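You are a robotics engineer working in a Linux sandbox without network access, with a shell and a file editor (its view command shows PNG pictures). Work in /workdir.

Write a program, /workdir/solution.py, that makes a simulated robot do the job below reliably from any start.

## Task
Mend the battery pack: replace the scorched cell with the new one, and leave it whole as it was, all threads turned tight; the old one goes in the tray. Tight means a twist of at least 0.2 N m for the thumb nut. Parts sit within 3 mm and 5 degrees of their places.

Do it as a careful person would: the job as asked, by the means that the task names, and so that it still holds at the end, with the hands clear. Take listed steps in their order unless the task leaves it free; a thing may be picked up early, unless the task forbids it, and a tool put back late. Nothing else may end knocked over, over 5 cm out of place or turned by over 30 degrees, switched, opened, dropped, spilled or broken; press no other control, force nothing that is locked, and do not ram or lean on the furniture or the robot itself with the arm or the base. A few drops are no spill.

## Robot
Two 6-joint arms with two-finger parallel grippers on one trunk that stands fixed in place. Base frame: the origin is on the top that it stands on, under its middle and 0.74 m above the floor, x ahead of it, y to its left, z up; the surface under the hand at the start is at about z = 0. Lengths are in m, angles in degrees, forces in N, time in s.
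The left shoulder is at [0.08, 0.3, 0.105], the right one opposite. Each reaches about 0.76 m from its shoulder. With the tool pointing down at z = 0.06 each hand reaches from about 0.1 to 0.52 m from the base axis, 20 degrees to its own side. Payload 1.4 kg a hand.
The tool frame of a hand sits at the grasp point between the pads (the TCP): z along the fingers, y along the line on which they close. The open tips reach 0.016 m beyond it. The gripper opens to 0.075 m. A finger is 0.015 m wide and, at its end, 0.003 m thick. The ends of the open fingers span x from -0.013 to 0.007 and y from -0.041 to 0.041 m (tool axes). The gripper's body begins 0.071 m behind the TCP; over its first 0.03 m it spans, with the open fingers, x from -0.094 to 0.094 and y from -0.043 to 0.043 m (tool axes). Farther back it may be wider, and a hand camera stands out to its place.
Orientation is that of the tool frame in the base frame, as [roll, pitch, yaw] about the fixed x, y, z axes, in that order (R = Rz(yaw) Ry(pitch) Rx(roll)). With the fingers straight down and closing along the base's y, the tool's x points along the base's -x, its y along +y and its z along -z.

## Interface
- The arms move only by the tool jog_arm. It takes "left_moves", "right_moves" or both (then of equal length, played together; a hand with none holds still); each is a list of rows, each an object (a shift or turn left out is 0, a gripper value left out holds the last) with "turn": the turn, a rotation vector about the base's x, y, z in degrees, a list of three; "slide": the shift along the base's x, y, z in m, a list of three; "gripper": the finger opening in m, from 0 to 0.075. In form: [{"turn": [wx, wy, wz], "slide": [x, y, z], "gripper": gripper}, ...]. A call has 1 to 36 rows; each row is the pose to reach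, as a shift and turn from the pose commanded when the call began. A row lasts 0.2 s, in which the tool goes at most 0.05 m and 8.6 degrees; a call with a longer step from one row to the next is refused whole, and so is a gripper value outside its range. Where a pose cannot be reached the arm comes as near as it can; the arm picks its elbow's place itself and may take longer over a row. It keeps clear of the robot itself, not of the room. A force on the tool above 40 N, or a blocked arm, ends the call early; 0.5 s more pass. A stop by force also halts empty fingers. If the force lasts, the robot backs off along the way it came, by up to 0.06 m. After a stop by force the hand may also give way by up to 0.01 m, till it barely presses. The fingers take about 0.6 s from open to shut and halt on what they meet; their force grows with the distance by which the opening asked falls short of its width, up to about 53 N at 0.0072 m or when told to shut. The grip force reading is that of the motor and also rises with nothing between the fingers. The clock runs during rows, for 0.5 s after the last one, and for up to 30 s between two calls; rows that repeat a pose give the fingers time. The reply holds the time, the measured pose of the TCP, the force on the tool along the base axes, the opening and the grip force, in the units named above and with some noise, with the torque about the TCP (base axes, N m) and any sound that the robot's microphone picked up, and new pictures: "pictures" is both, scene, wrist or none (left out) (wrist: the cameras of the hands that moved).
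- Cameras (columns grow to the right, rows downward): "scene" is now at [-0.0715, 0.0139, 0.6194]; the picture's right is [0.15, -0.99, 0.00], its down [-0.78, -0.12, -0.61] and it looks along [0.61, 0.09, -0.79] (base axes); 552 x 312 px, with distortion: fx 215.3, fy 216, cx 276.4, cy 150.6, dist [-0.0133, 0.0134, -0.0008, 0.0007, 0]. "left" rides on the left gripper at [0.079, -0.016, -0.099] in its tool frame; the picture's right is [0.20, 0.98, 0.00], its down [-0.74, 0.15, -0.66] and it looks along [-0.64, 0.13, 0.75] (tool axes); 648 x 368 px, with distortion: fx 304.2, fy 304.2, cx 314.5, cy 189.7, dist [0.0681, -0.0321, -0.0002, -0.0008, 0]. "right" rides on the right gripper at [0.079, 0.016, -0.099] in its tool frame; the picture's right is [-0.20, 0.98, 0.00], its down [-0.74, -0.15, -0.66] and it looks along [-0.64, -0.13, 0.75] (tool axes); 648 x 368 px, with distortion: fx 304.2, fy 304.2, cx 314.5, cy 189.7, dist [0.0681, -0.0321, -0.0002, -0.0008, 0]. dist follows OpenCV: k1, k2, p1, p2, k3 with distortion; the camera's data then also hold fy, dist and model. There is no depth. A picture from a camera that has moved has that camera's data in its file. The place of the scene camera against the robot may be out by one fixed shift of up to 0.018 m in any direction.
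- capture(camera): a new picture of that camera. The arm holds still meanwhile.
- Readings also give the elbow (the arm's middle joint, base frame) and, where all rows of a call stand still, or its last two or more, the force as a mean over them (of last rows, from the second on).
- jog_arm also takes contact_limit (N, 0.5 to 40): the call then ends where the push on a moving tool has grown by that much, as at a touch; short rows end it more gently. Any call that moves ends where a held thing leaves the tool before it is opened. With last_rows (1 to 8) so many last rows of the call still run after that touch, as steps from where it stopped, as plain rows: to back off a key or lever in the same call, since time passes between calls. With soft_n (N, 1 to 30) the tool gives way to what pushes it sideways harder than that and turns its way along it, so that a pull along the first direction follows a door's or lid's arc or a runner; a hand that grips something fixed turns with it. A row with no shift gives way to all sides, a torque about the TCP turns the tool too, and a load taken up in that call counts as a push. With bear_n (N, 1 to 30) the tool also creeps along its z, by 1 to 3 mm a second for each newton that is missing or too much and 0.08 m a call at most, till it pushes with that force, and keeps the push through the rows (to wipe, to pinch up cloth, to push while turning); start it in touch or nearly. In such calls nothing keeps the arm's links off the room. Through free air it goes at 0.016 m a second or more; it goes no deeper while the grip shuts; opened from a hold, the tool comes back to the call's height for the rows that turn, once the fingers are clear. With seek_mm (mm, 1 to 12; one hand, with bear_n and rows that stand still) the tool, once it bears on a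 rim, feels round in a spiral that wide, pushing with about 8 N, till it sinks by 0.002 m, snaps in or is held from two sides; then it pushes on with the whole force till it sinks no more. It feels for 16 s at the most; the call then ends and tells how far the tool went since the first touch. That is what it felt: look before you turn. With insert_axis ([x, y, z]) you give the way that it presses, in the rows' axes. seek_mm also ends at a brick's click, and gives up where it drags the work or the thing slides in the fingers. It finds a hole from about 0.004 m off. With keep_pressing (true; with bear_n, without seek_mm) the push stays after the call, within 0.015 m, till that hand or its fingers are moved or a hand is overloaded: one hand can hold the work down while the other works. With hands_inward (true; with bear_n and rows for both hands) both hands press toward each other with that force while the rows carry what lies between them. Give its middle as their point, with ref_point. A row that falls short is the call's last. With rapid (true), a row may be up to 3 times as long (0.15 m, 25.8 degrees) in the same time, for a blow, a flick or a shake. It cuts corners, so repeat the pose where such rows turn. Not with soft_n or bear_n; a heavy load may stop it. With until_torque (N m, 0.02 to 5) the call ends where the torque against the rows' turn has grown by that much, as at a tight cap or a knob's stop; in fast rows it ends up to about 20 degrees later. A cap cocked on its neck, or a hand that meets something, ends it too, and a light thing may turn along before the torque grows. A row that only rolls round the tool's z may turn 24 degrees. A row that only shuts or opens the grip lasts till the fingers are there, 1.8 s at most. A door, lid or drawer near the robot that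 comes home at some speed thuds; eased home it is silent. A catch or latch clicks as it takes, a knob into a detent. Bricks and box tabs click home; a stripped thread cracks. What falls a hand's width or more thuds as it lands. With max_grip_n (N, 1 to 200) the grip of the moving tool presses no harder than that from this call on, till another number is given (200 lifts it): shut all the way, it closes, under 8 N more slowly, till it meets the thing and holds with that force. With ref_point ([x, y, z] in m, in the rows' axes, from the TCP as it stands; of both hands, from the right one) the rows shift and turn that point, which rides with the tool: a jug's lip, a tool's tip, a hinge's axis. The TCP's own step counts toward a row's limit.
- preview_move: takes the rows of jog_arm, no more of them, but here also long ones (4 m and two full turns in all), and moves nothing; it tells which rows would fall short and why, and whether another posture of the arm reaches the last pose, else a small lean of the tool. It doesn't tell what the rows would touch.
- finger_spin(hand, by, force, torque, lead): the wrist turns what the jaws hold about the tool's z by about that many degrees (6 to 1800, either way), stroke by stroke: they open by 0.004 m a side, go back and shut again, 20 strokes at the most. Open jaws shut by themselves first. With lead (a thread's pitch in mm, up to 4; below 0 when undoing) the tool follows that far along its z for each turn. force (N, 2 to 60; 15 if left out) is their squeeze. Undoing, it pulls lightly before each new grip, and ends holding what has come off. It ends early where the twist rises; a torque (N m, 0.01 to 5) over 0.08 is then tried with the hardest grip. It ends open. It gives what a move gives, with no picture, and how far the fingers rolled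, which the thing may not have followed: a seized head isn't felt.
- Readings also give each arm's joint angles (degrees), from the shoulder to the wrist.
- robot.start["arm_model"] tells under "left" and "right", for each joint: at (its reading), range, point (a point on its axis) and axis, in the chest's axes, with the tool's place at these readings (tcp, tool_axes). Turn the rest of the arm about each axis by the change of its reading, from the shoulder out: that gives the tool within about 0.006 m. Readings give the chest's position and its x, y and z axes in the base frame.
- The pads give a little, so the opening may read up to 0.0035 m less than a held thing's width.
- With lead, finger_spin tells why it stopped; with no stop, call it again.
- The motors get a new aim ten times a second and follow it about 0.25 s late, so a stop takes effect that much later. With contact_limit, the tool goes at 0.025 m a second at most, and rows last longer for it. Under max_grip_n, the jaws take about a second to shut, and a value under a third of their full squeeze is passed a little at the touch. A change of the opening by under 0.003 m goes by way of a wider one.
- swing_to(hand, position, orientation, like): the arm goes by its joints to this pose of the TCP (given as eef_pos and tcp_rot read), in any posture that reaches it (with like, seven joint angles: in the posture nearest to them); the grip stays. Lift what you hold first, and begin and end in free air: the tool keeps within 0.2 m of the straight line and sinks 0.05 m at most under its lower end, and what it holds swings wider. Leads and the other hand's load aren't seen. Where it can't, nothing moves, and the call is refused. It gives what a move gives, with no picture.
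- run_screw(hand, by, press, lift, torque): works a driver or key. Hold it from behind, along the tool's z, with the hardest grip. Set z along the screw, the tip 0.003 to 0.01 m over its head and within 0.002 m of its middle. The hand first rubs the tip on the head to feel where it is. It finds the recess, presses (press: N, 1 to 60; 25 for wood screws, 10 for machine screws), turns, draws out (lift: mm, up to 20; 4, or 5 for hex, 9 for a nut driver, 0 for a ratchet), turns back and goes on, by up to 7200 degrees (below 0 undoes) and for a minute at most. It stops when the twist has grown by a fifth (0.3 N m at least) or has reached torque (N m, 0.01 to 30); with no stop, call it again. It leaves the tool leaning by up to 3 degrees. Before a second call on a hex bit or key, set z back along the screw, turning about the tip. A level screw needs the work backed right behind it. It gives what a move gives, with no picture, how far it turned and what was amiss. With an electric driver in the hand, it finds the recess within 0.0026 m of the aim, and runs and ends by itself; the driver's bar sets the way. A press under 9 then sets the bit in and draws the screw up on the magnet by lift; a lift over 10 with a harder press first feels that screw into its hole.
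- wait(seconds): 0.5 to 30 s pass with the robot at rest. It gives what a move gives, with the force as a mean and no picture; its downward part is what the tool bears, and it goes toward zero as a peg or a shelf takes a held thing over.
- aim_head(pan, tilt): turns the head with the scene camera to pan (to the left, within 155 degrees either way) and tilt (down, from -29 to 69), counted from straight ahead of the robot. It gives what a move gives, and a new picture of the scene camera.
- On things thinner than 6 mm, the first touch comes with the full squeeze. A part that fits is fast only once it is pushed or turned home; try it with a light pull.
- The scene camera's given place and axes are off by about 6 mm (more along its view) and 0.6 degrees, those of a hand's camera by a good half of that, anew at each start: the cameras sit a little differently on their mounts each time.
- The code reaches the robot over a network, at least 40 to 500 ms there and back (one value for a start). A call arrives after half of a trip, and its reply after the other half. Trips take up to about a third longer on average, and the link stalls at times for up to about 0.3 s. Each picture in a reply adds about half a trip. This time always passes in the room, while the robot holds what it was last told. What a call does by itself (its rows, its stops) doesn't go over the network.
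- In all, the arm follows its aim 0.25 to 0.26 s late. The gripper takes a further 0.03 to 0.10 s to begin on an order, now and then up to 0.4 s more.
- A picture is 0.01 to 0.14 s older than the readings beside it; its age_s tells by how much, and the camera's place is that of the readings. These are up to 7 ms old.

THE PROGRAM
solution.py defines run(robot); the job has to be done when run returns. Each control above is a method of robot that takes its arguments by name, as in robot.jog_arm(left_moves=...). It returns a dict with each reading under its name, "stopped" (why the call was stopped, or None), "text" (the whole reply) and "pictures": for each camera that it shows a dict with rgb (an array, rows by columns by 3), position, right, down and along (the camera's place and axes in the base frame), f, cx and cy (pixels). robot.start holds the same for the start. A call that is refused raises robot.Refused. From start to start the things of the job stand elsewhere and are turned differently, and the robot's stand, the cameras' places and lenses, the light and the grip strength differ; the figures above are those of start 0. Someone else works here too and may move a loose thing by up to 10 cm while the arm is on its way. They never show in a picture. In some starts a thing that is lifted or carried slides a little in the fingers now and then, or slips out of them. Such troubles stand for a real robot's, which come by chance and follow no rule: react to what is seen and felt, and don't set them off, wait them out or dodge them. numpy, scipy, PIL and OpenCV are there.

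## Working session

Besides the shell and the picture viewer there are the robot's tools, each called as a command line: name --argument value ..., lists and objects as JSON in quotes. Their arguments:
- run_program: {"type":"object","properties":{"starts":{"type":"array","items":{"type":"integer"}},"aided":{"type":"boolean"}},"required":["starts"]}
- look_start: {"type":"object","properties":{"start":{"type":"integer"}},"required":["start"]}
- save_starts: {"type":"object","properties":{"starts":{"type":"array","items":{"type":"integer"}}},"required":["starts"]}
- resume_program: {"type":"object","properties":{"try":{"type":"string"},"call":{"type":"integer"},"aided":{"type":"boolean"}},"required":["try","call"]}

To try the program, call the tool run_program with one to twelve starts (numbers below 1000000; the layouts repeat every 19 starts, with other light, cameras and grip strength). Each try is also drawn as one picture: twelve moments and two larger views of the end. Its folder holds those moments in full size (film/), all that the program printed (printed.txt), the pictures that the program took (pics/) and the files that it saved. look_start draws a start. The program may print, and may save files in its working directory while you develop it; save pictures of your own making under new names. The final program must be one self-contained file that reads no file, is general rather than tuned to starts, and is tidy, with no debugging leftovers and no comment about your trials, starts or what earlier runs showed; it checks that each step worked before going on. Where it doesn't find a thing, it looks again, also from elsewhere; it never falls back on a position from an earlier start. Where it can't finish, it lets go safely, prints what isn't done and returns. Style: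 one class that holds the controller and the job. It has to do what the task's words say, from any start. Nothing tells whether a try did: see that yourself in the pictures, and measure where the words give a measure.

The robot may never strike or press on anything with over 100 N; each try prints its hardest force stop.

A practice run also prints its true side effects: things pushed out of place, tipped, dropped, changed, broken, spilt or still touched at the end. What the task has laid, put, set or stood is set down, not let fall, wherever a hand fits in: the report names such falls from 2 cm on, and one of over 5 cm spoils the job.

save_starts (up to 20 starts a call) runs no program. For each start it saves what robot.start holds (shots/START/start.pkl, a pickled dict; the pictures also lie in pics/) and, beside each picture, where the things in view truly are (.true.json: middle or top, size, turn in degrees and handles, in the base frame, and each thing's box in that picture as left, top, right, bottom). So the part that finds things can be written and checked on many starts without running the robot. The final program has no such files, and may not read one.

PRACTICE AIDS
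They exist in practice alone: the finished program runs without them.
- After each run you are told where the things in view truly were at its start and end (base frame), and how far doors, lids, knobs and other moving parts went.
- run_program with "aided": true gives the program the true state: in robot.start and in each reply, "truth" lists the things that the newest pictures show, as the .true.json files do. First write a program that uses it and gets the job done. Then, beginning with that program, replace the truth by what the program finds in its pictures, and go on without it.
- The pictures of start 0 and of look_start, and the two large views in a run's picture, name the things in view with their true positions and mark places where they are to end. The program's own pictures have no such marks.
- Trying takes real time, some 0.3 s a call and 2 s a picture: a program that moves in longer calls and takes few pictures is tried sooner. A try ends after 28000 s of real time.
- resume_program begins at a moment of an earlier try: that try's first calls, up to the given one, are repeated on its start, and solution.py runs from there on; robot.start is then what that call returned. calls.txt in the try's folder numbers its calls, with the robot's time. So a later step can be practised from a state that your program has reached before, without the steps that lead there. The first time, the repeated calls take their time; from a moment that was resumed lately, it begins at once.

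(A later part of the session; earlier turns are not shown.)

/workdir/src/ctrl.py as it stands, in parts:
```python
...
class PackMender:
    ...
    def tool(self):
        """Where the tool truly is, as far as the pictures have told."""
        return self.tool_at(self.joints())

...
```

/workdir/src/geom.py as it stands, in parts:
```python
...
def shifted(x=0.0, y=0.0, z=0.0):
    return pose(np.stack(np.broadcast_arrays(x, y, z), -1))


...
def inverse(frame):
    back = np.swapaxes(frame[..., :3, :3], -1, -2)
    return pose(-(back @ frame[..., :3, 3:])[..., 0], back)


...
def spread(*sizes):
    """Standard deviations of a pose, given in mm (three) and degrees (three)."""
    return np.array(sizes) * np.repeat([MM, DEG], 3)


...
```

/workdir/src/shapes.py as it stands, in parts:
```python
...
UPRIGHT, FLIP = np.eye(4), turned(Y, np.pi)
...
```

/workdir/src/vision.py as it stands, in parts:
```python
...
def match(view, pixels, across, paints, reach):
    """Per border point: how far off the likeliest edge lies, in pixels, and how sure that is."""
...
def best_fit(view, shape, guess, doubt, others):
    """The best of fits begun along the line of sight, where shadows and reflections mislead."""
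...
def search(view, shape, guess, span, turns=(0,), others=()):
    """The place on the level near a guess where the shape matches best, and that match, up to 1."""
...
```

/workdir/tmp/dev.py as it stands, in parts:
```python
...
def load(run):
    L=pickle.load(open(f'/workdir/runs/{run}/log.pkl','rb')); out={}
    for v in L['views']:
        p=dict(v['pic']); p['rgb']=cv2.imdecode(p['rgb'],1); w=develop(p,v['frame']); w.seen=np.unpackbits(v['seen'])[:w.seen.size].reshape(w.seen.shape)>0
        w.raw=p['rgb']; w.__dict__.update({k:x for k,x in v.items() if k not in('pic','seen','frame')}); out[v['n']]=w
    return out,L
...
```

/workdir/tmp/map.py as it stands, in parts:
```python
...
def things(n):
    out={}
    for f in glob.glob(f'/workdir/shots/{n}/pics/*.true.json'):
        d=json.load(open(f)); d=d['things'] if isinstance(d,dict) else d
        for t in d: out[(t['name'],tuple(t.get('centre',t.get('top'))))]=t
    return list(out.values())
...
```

View /workdir/runs/014_start5/film.png

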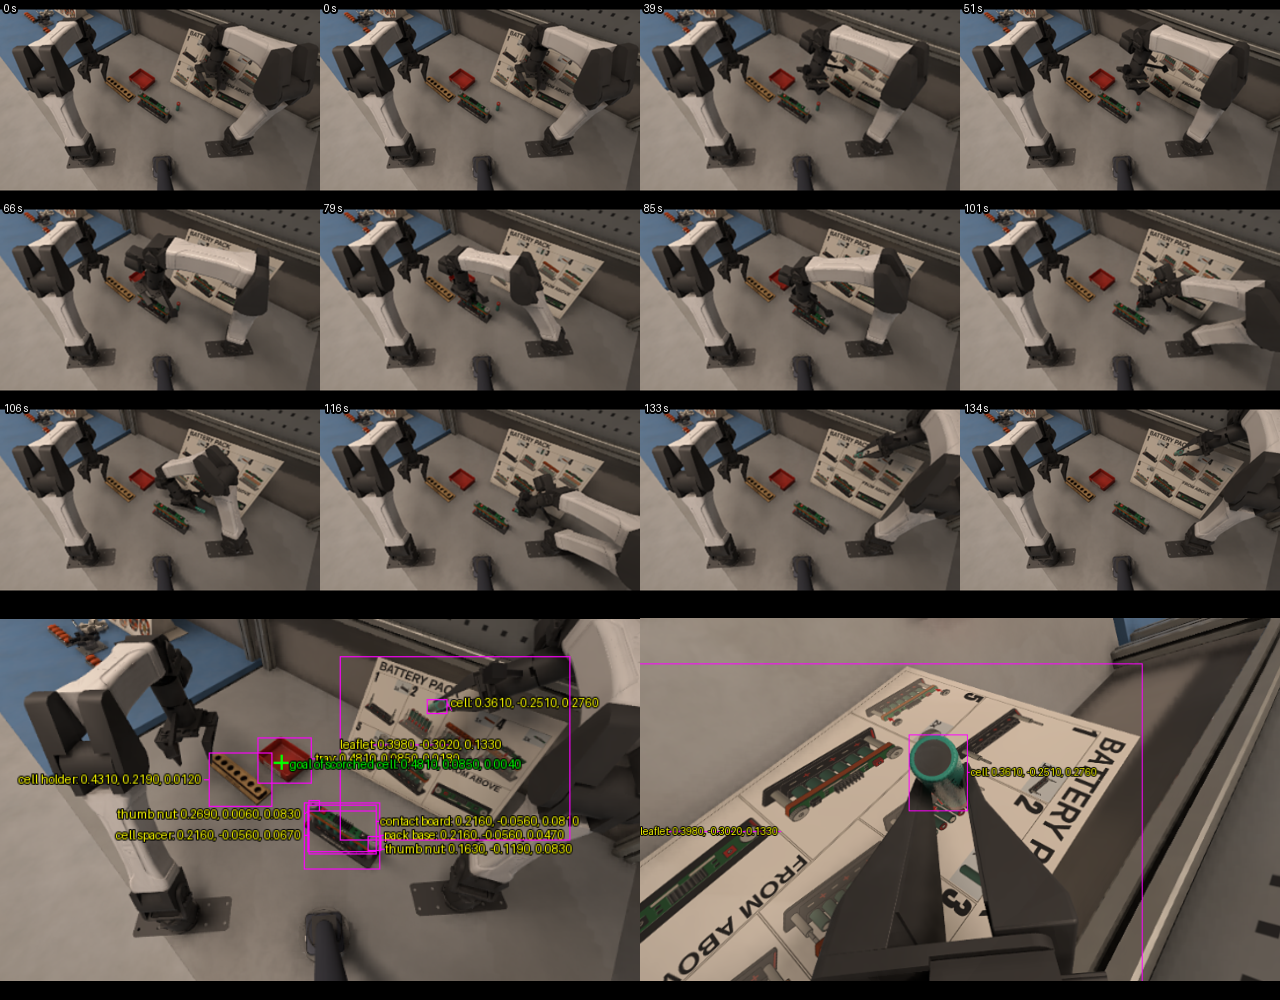

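```bash
cd /workdir; tail -32 runs/014_start5/printed.txt | cut -c1-160 | head -16; python3 tmp/lay.py
```

```text
   !! 44 None ['hardest press of base, trunk or arm so far: 46 N', 'stops so far: 3']
#44 t=132 r=261 move [ 348.7 -256.9  285.7] miss [-0.1  1.5  5.3  0.4 -1.2 -0.1] F [1.3, -0.4, 0.1]
   !! 45 stopped in row 3 (right hand): the arm was blocked (forearm on something outside); the commanded pose is now the measured one ['the right forearm leant
Traceback (most recent call last):
  File "solution.py", line 1478, in run
    try: job(s)
         ~~~^^^
  File "solution.py", line 1464, in job
    s.attempt(s.stand_up,'new cell')
    ~~~~~~~~~^^^^^^^^^^^^^^^^^^^^^^^
  File "solution.py", line 1445, in attempt
    s.mark(' '.join([step.__name__]+list(map(str,a)))); return super().attempt(step,*a)
                                                               ~~~~~~~~~~~~~~~^^^^^^^^^
  File "solution.py", line 1398, in attempt
    self.recover()
    ~~~~~~~~~~~~^^
0 nuts r 0.42 0.47 tray 0.37 new cell 0.42
1 nuts r 0.30 0.32 tray 0.49 new cell 0.35
2 nuts r 0.43 0.28 tray 0.40 new cell 0.20
3 nuts r 0.25 0.34 tray 0.40 new cell 0.31
4 nuts r 0.30 0.44 tray 0.40 new cell 0.21
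5 nuts r 0.35 0.38 tray 0.47 new cell 0.45
6 nuts r 0.36 0.44 tray 0.40 new cell 0.17
7 nuts r 0.39 0.39 tray 0.45 new cell 0.17
8 nuts r 0.37 0.32 tray 0.40 new cell 0.52
9 nuts r 0.24 0.40 tray 0.38 new cell 0.16
10 nuts r 0.23 0.31 tray 0.44 new cell 0.39
11 nuts r 0.32 0.47 tray 0.39 new cell 0.31
12 nuts r 0.33 0.47 tray 0.51 new cell 0.39
13 nuts r 0.37 0.44 tray 0.45 new cell 0.30
14 nuts r 0.33 0.46 tray 0.41 new cell 0.22
15 nuts r 0.23 0.30 tray 0.37 new cell 0.35
16 nuts r 0.28 0.23 tray 0.45 new cell 0.39
17 nuts r 0.43 0.27 tray 0.58 new cell 0.25
18 nuts r 0.41 0.50 tray 0.51 new cell 0.39
```

```bash
cd /workdir; cat > tmp/t30.py <<'EOF'
# sight scores at true and false places
exec(open('/workdir/tmp/dev.py').read())
import re,glob
def true_of(v,name):
    key={'new':'cell','old':'scorched cell','nut':'thumb nut','lid':'cell spacer','tray':'tray'}[name.split()[0]]
    c=[t for t in v.truth or [] if t['name']==key and 'centre' in t]
    if not c: return None
    return min(c,key=lambda t:np.linalg.norm(np.array(t['centre'][:2])-v.things[name].frame[:2,3]))
for run in sys.argv[1:]:
    V,L=load(run); seen={}
    for l in open(f'/workdir/runs/{run}/printed.txt'):
        m=re.match(r'#(\d+) .* sight (tray|lid|new cell|old cell|nut \d) (WIDE)?',l)
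        if not m or m[3]: continue
        n,name=int(m[1]),m[2]; seen[name]=seen.get(name,0)+1
        if seen[name]>5: continue
        v=V[n]; th=v.things[name]; tool=v.frame@inverse(v.mount)
        others=[(o.shape,o.frame) for k,o in v.things.items() if k!=name]+[(np.vstack(list(v.fitted.values())),v.pack)]+([(v.held.shape,tool@v.held.frame)] if v.held else [])
        spins=th.shape[:,7].all() and abs(th.frame[2,2])>0.9; turns=[0] if spins else np.radians([-8,-4,0,4,8]); out=[]
        for sh in ((0,0),(0.06,0),(0,0.06),(-0.06,0),(0,-0.06)):
            F=shifted(*sh)@th.frame
            g,sc=max((search(v,th.shape,F@e,0.025,turns,others) for e in (UPRIGHT,FLIP)[:1+(name=='new cell')]),key=lambda m:m[1])
            f=best_fit(v,th.shape,g,spread(8,8,1.5,.5,.5,.1 if spins else 5),others)
            out.append((sc,f.support,f.count,g,f.frame))
        t=true_of(v,name); e=lambda F: '' if t is None else str(((F[:2,3]-t['centre'][:2])*1000).round())
        o=out[0]; print(run[4:],n,name,'%.2f %.2f %d'%o[:3],e(o[3]),e(o[4]),'| false',' '.join('%.2f/%.2f/%d'%x[:3] for x in out[1:]))
EOF
(python3 tmp/t30.py 014_start0 014_start1 014_start11 014_start5 > tmp/o1.txt 2>&1 &  python3 tmp/t30.py 014_start16 014_start17 014_start2 014_start3 > tmp/o2.txt 2>&1; wait); cat tmp/o1.txt tmp/o2.txt | sort -k3,3 -s | cut -c1-150
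```

```text
start0 195 lid 0.59 0.77 322 [-3. -4.] [-0. -5.] | false 0.32/0.44/121 0.07/0.02/7 0.22/0.36/168 0.07/0.08/32
start0 197 lid 0.58 0.66 373 [-1. -4.] [ 0. -5.] | false 0.31/0.30/91 0.08/0.03/9 0.27/0.07/39 0.02/0.01/3
start0 201 lid 0.62 0.73 231 [-0. -5.] [ 0. -5.] | false 0.36/0.21/40 0.08/0.02/7 0.24/0.23/73 0.08/0.08/29
start0 203 lid 0.49 0.61 248 [-0. -4.] [-0. -5.] | false 0.31/0.28/83 0.09/0.03/9 0.27/0.09/56 0.03/0.04/19
start0 207 lid 0.61 0.72 218 [-1. -4.] [ 1. -5.] | false 0.37/0.20/43 0.08/0.03/8 0.27/0.21/69 0.04/0.08/29
start0 23 new cell 0.70 0.79 41 [-0. -0.] [-0. -1.] | false 0.26/0.07/5 0.02/0.00/0 0.01/0.00/0 0.52/0.10/5
start0 25 new cell 0.75 0.64 39 [-0. -0.] [-0.  0.] | false 0.27/0.07/6 0.03/0.04/2 0.01/0.00/0 0.53/0.10/8
start0 35 new cell 0.88 0.82 100 [-4. -3.] [-3. -4.] | false 0.02/0.04/3 0.29/0.20/20 0.03/0.00/0 0.61/0.41/32
start0 45 new cell 0.54 0.71 73 [4. 9.] [1. 1.] | false 0.11/0.02/2 0.32/0.29/29 0.02/0.00/0 0.26/0.99/98
start0 172 new cell 0.42 0.88 136 [-4.  1.] [-2.  1.] | false 0.08/0.03/4 0.04/0.05/4 0.01/0.10/10 0.16/0.05/4
start1 11 new cell 0.74 0.81 62 [3. 0.] [ 5. -2.] | false 0.10/0.17/14 0.69/0.14/3 0.10/0.31/24 0.10/0.05/4
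start1 13 new cell 0.85 0.85 115 [ 6. -4.] [ 3. -1.] | false 0.77/0.57/56 0.48/0.43/60 0.50/0.22/28 0.82/0.83/112
start1 23 new cell 0.30 0.81 101 [-2.  2.] [-1. -0.] | false 0.18/0.11/7 0.17/0.08/6 0.19/0.04/3 0.11/0.30/13
start1 157 new cell 0.61 0.09 9 [ 20. -37.] [ 22. -37.] | false 0.23/0.07/5 0.41/0.25/22 0.36/0.20/22 0.03/0.07/6
start1 161 new cell 0.33 0.12 6 [-16.  36.] [-7. 23.] | false 0.20/0.10/8 0.14/0.00/0 0.49/0.22/6 0.45/0.23/16
start11 23 new cell 0.65 0.74 39 [-1.  1.] [-1.  0.] | false 0.48/0.07/8 0.39/0.39/9 0.19/0.21/6 0.22/0.11/3
start11 25 new cell 0.72 0.69 42 [-1.  0.] [-1.  0.] | false 0.50/0.05/8 0.50/0.16/3 0.20/0.14/5 0.25/0.04/3
start11 35 new cell 0.85 0.83 103 [-4. -2.] [-2. -1.] | false 0.44/0.00/0 0.23/0.19/10 0.59/0.35/28 0.36/0.22/21
start11 45 new cell 0.53 0.94 89 [-0. -2.] [ 0. -2.] | false 0.38/0.47/45 0.24/0.12/6 0.19/0.36/35 0.02/0.00/0
start11 167 new cell 0.57 0.84 125 [ 0. -2.] [ 0. -1.] | false 0.13/0.15/14 0.08/0.16/14 0.05/0.04/2 0.01/0.00/0
start5 25 new cell 0.80 0.94 72 [1. 8.] [1. 7.] | false 0.53/0.10/7 0.56/0.00/0 0.61/0.00/0 0.19/0.24/20
start5 27 new cell 0.83 0.89 117 [-1.  9.] [-2.  5.] | false 0.04/0.06/7 0.84/0.56/60 0.29/0.05/5 0.49/0.89/118
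start5 36 new cell 0.55 0.92 110 [2. 9.] [-2.  4.] | false 0.24/0.37/25 0.25/0.33/26 0.09/0.14/25 0.22/0.11/8
start16 11 new cell 0.67 0.81 44 [-1.  1.] [-1.  1.] | false 0.02/0.00/0 0.47/0.02/3 0.16/0.22/17 0.01/0.00/0
start16 13 new cell 0.66 0.63 39 [-1.  2.] [-1.  2.] | false 0.04/0.04/5 0.54/0.05/9 0.38/0.05/8 0.04/0.00/0
start16 17 new cell 0.77 0.97 75 [3. 3.] [3. 4.] | false 0.04/0.06/5 0.53/0.08/5 0.67/0.09/4 0.13/0.22/17
start16 19 new cell 0.86 0.88 119 [ 8. 29.] [2. 3.] | false 0.07/0.16/16 0.82/0.57/70 0.31/0.21/23 0.42/0.39/49
start16 29 new cell 0.55 0.94 123 [-1. -1.] [-1.  2.] | false 0.03/0.02/4 0.16/0.24/18 0.16/0.13/17 0.23/0.12/11
start17 23 new cell 0.72 0.88 45 [-1.  1.] [-0.  1.] | false 0.06/0.15/11 0.02/0.00/0 0.02/0.00/0 0.09/0.15/12
start17 25 new cell 0.77 0.70 42 [-1.  2.] [-2.  2.] | false 0.49/0.11/18 0.02/0.00/0 0.03/0.00/0 0.13/0.15/10
start17 35 new cell 0.88 0.79 111 [-1.  1.] [-2.  1.] | false 0.55/0.17/14 0.28/0.29/26 0.25/0.24/31 0.10/0.03/3
start17 45 new cell 0.58 0.99 96 [-14.  13.] [-5.  4.] | false 0.35/0.14/12 0.18/0.32/29 0.22/0.35/32 0.16/0.29/27
start17 178 new cell 0.52 0.84 133 [-2.  1.] [-1.  1.] | false 0.20/0.19/18 0.13/0.05/2 0.02/0.05/3 0.15/0.04/6
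start2 23 new cell 0.81 0.86 62 [-1. 14.] [-1. 13.] | false 0.40/0.15/11 0.45/0.28/22 0.04/0.25/18 0.25/0.14/7
start2 25 new cell 0.75 0.86 60 [-0. 12.] [-0. 12.] | false 0.48/0.08/5 0.26/0.10/8 0.04/0.24/16 0.26/0.17/8
start2 27 new cell 0.78 0.65 73 [-10.  36.] [-12.  40.] | false 0.15/0.10/8 0.82/0.65/73 0.04/0.11/10 0.43/0.29/40
start2 37 new cell 0.35 0.80 97 [ 1. -1.] [ 0. -2.] | false 0.09/0.22/13 0.15/0.12/7 0.14/0.03/2 0.19/0.09/6
start2 48 new cell 0.38 0.87 78 [-2. -4.] [-2. -3.] | false 0.02/0.00/0 0.04/0.03/3 0.02/0.00/0 0.01/0.00/0
start3 22 new cell 0.80 0.69 68 [ 2. -1.] [ 3. -0.] | false 0.57/0.08/12 0.46/0.08/6 0.12/0.40/4 0.29/0.75/6
start3 24 new cell 0.82 0.70 79 [3. 1.] [4. 1.] | false 0.59/0.08/10 0.40/0.07/6 0.16/0.06/4 0.41/0.30/11
start3 37 new cell 0.70 0.80 45 [4. 3.] [4. 3.] | false 0.02/0.00/0 0.50/0.07/6 0.09/0.04/4 0.01/0.00/0
start3 41 new cell 0.81 0.84 82 [ 3. -2.] [ 4. -2.] | false 0.56/0.11/15 0.03/0.00/0 0.06/0.08/6 0.26/0.10/9
start3 43 new cell 0.83 0.92 109 [ 4. -1.] [ 4. -1.] | false 0.56/0.12/16 0.03/0.00/0 0.12/0.08/18 0.06/0.09/11
start0 232 nut 0 0.69 0.78 100 [-0. -2.] [ 1. -1.] | false 0.19/0.19/23 0.27/0.18/17 0.20/0.15/19 0.27/0.00/0
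start0 234 nut 0 0.70 0.83 126 [ 1. -1.] [ 1. -0.] | false 0.32/0.21/32 0.31/0.44/4 0.24/0.15/21 0.20/0.00/0
start0 249 nut 1 0.70 0.82 106 [ 1. -6.] [ 1. -6.] | false 0.12/0.18/21 0.32/0.00/0 0.12/0.00/0 0.39/0.32/28
start0 259 nut 1 0.70 0.83 110 [ 0. -7.] [-0. -7.] | false 0.09/0.06/5 0.34/0.00/0 0.10/0.06/8 0.42/0.39/41
start0 269 nut 1 0.68 0.84 109 [-0. -7.] [-1. -6.] | false 0.10/0.03/3 0.30/0.00/0 0.13/0.07/10 0.42/0.42/46
start0 277 nut 1 0.71 0.94 121 [ 0. -6.] [ 0. -6.] | false 0.08/0.02/2 0.36/0.00/0 0.10/0.02/2 0.45/0.32/33
start0 287 nut 1 0.70 0.77 101 [-0. -6.] [-0. -6.] | false 0.05/0.00/0 0.32/0.00/0 0.10/0.06/7 0.46/0.46/48
start17 162 old cell 0.68 1.00 81 [7. 5.] [1. 3.] | false 0.38/0.31/26 0.25/0.08/6 0.40/0.38/21 0.53/0.21/10
start17 164 old cell 0.67 0.92 108 [-2.  1.] [0. 2.] | false 0.37/0.47/41 0.41/0.19/16 0.56/0.32/37 0.29/0.06/6
start2 187 old cell 0.63 0.98 97 [2. 9.] [2. 8.] | false 0.48/0.13/9 0.57/0.07/3 0.00/0.00/0 0.01/0.00/0
start2 189 old cell 0.60 0.94 95 [2. 9.] [2. 8.] | false 0.50/0.13/8 0.56/0.10/9 0.03/0.11/4 0.01/0.00/0
start2 191 old cell 0.64 0.89 106 [3. 8.] [2. 8.] | false 0.55/0.18/18 0.54/0.17/7 0.10/0.09/6 0.03/0.00/0
start0 158 tray 0.81 0.45 65 [17.  5.] [12.  5.] | false 0.70/0.33/61 0.65/0.01/2 0.61/0.01/1 0.59/0.06/6
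start0 162 tray 0.85 0.77 89 [17.  9.] [12.  5.] | false 0.73/0.50/81 0.59/0.05/5 0.67/0.74/78 0.58/0.00/0
start0 164 tray 0.84 0.73 85 [23.  8.] [17.  6.] | false 0.75/0.45/75 0.64/0.00/0 0.66/0.91/103 0.67/0.00/0
start1 141 tray 0.82 0.55 53 [-6. -7.] [-4. -2.] | false 0.65/0.02/2 0.54/0.48/45 0.73/0.45/42 0.81/0.46/41
start1 149 tray 0.84 0.84 110 [-2. -1.] [1. 2.] | false 0.67/0.01/1 0.64/0.64/73 0.73/0.38/70 0.78/0.38/82
start11 159 tray 0.89 0.92 110 [-5.  6.] [-2. -1.] | false 0.59/0.30/33 0.73/0.38/78 0.68/0.13/14 0.68/0.74/83
start16 152 tray 0.81 0.82 119 [-2.  5.] [-1.  2.] | false 0.60/0.71/74 0.70/0.37/66 0.72/0.37/67 0.56/0.64/65
start16 156 tray 0.79 0.93 102 [-1.  5.] [-1.  4.] | false 0.55/0.00/0 0.71/0.36/64 0.73/0.41/69 0.59/0.69/71
start17 168 tray 0.71 0.76 115 [ 1. 20.] [ 2. 15.] | false 0.64/0.14/18 0.78/0.60/88 0.41/0.55/58 0.50/0.34/39
start17 170 tray 0.74 0.82 105 [ 2. 12.] [3. 9.] | false 0.77/0.02/3 0.69/0.03/4 0.43/0.01/1 0.58/0.50/56
start2 161 tray 0.82 0.62 80 [ 28. -18.] [ 22. -15.] | false 0.68/0.33/65 0.59/0.73/80 0.58/0.31/34 0.71/0.38/75
start2 165 tray 0.81 0.71 90 [17. -7.] [12. -4.] | false 0.69/0.39/78 0.62/0.74/81 0.61/0.11/11 0.71/0.44/82
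start2 169 tray 0.84 0.91 107 [11. -4.] [4. 4.] | false 0.62/0.05/7 0.55/0.08/9 0.70/0.73/80 0.65/0.43/87
start2 173 tray 0.83 0.91 108 [12. -2.] [4. 4.] | false 0.71/0.00/0 0.56/0.12/12 0.66/0.66/71 0.72/0.41/84
start2 177 tray 0.83 0.92 110 [10. -1.] [4. 4.] | false 0.66/0.12/23 0.62/0.76/86 0.64/0.07/10 0.71/0.47/88
start3 225 tray 0.80 0.93 109 [1. 3.] [ 6. -2.] | false 0.58/0.72/79 0.69/0.40/73 0.69/0.30/55 0.58/0.67/70
```

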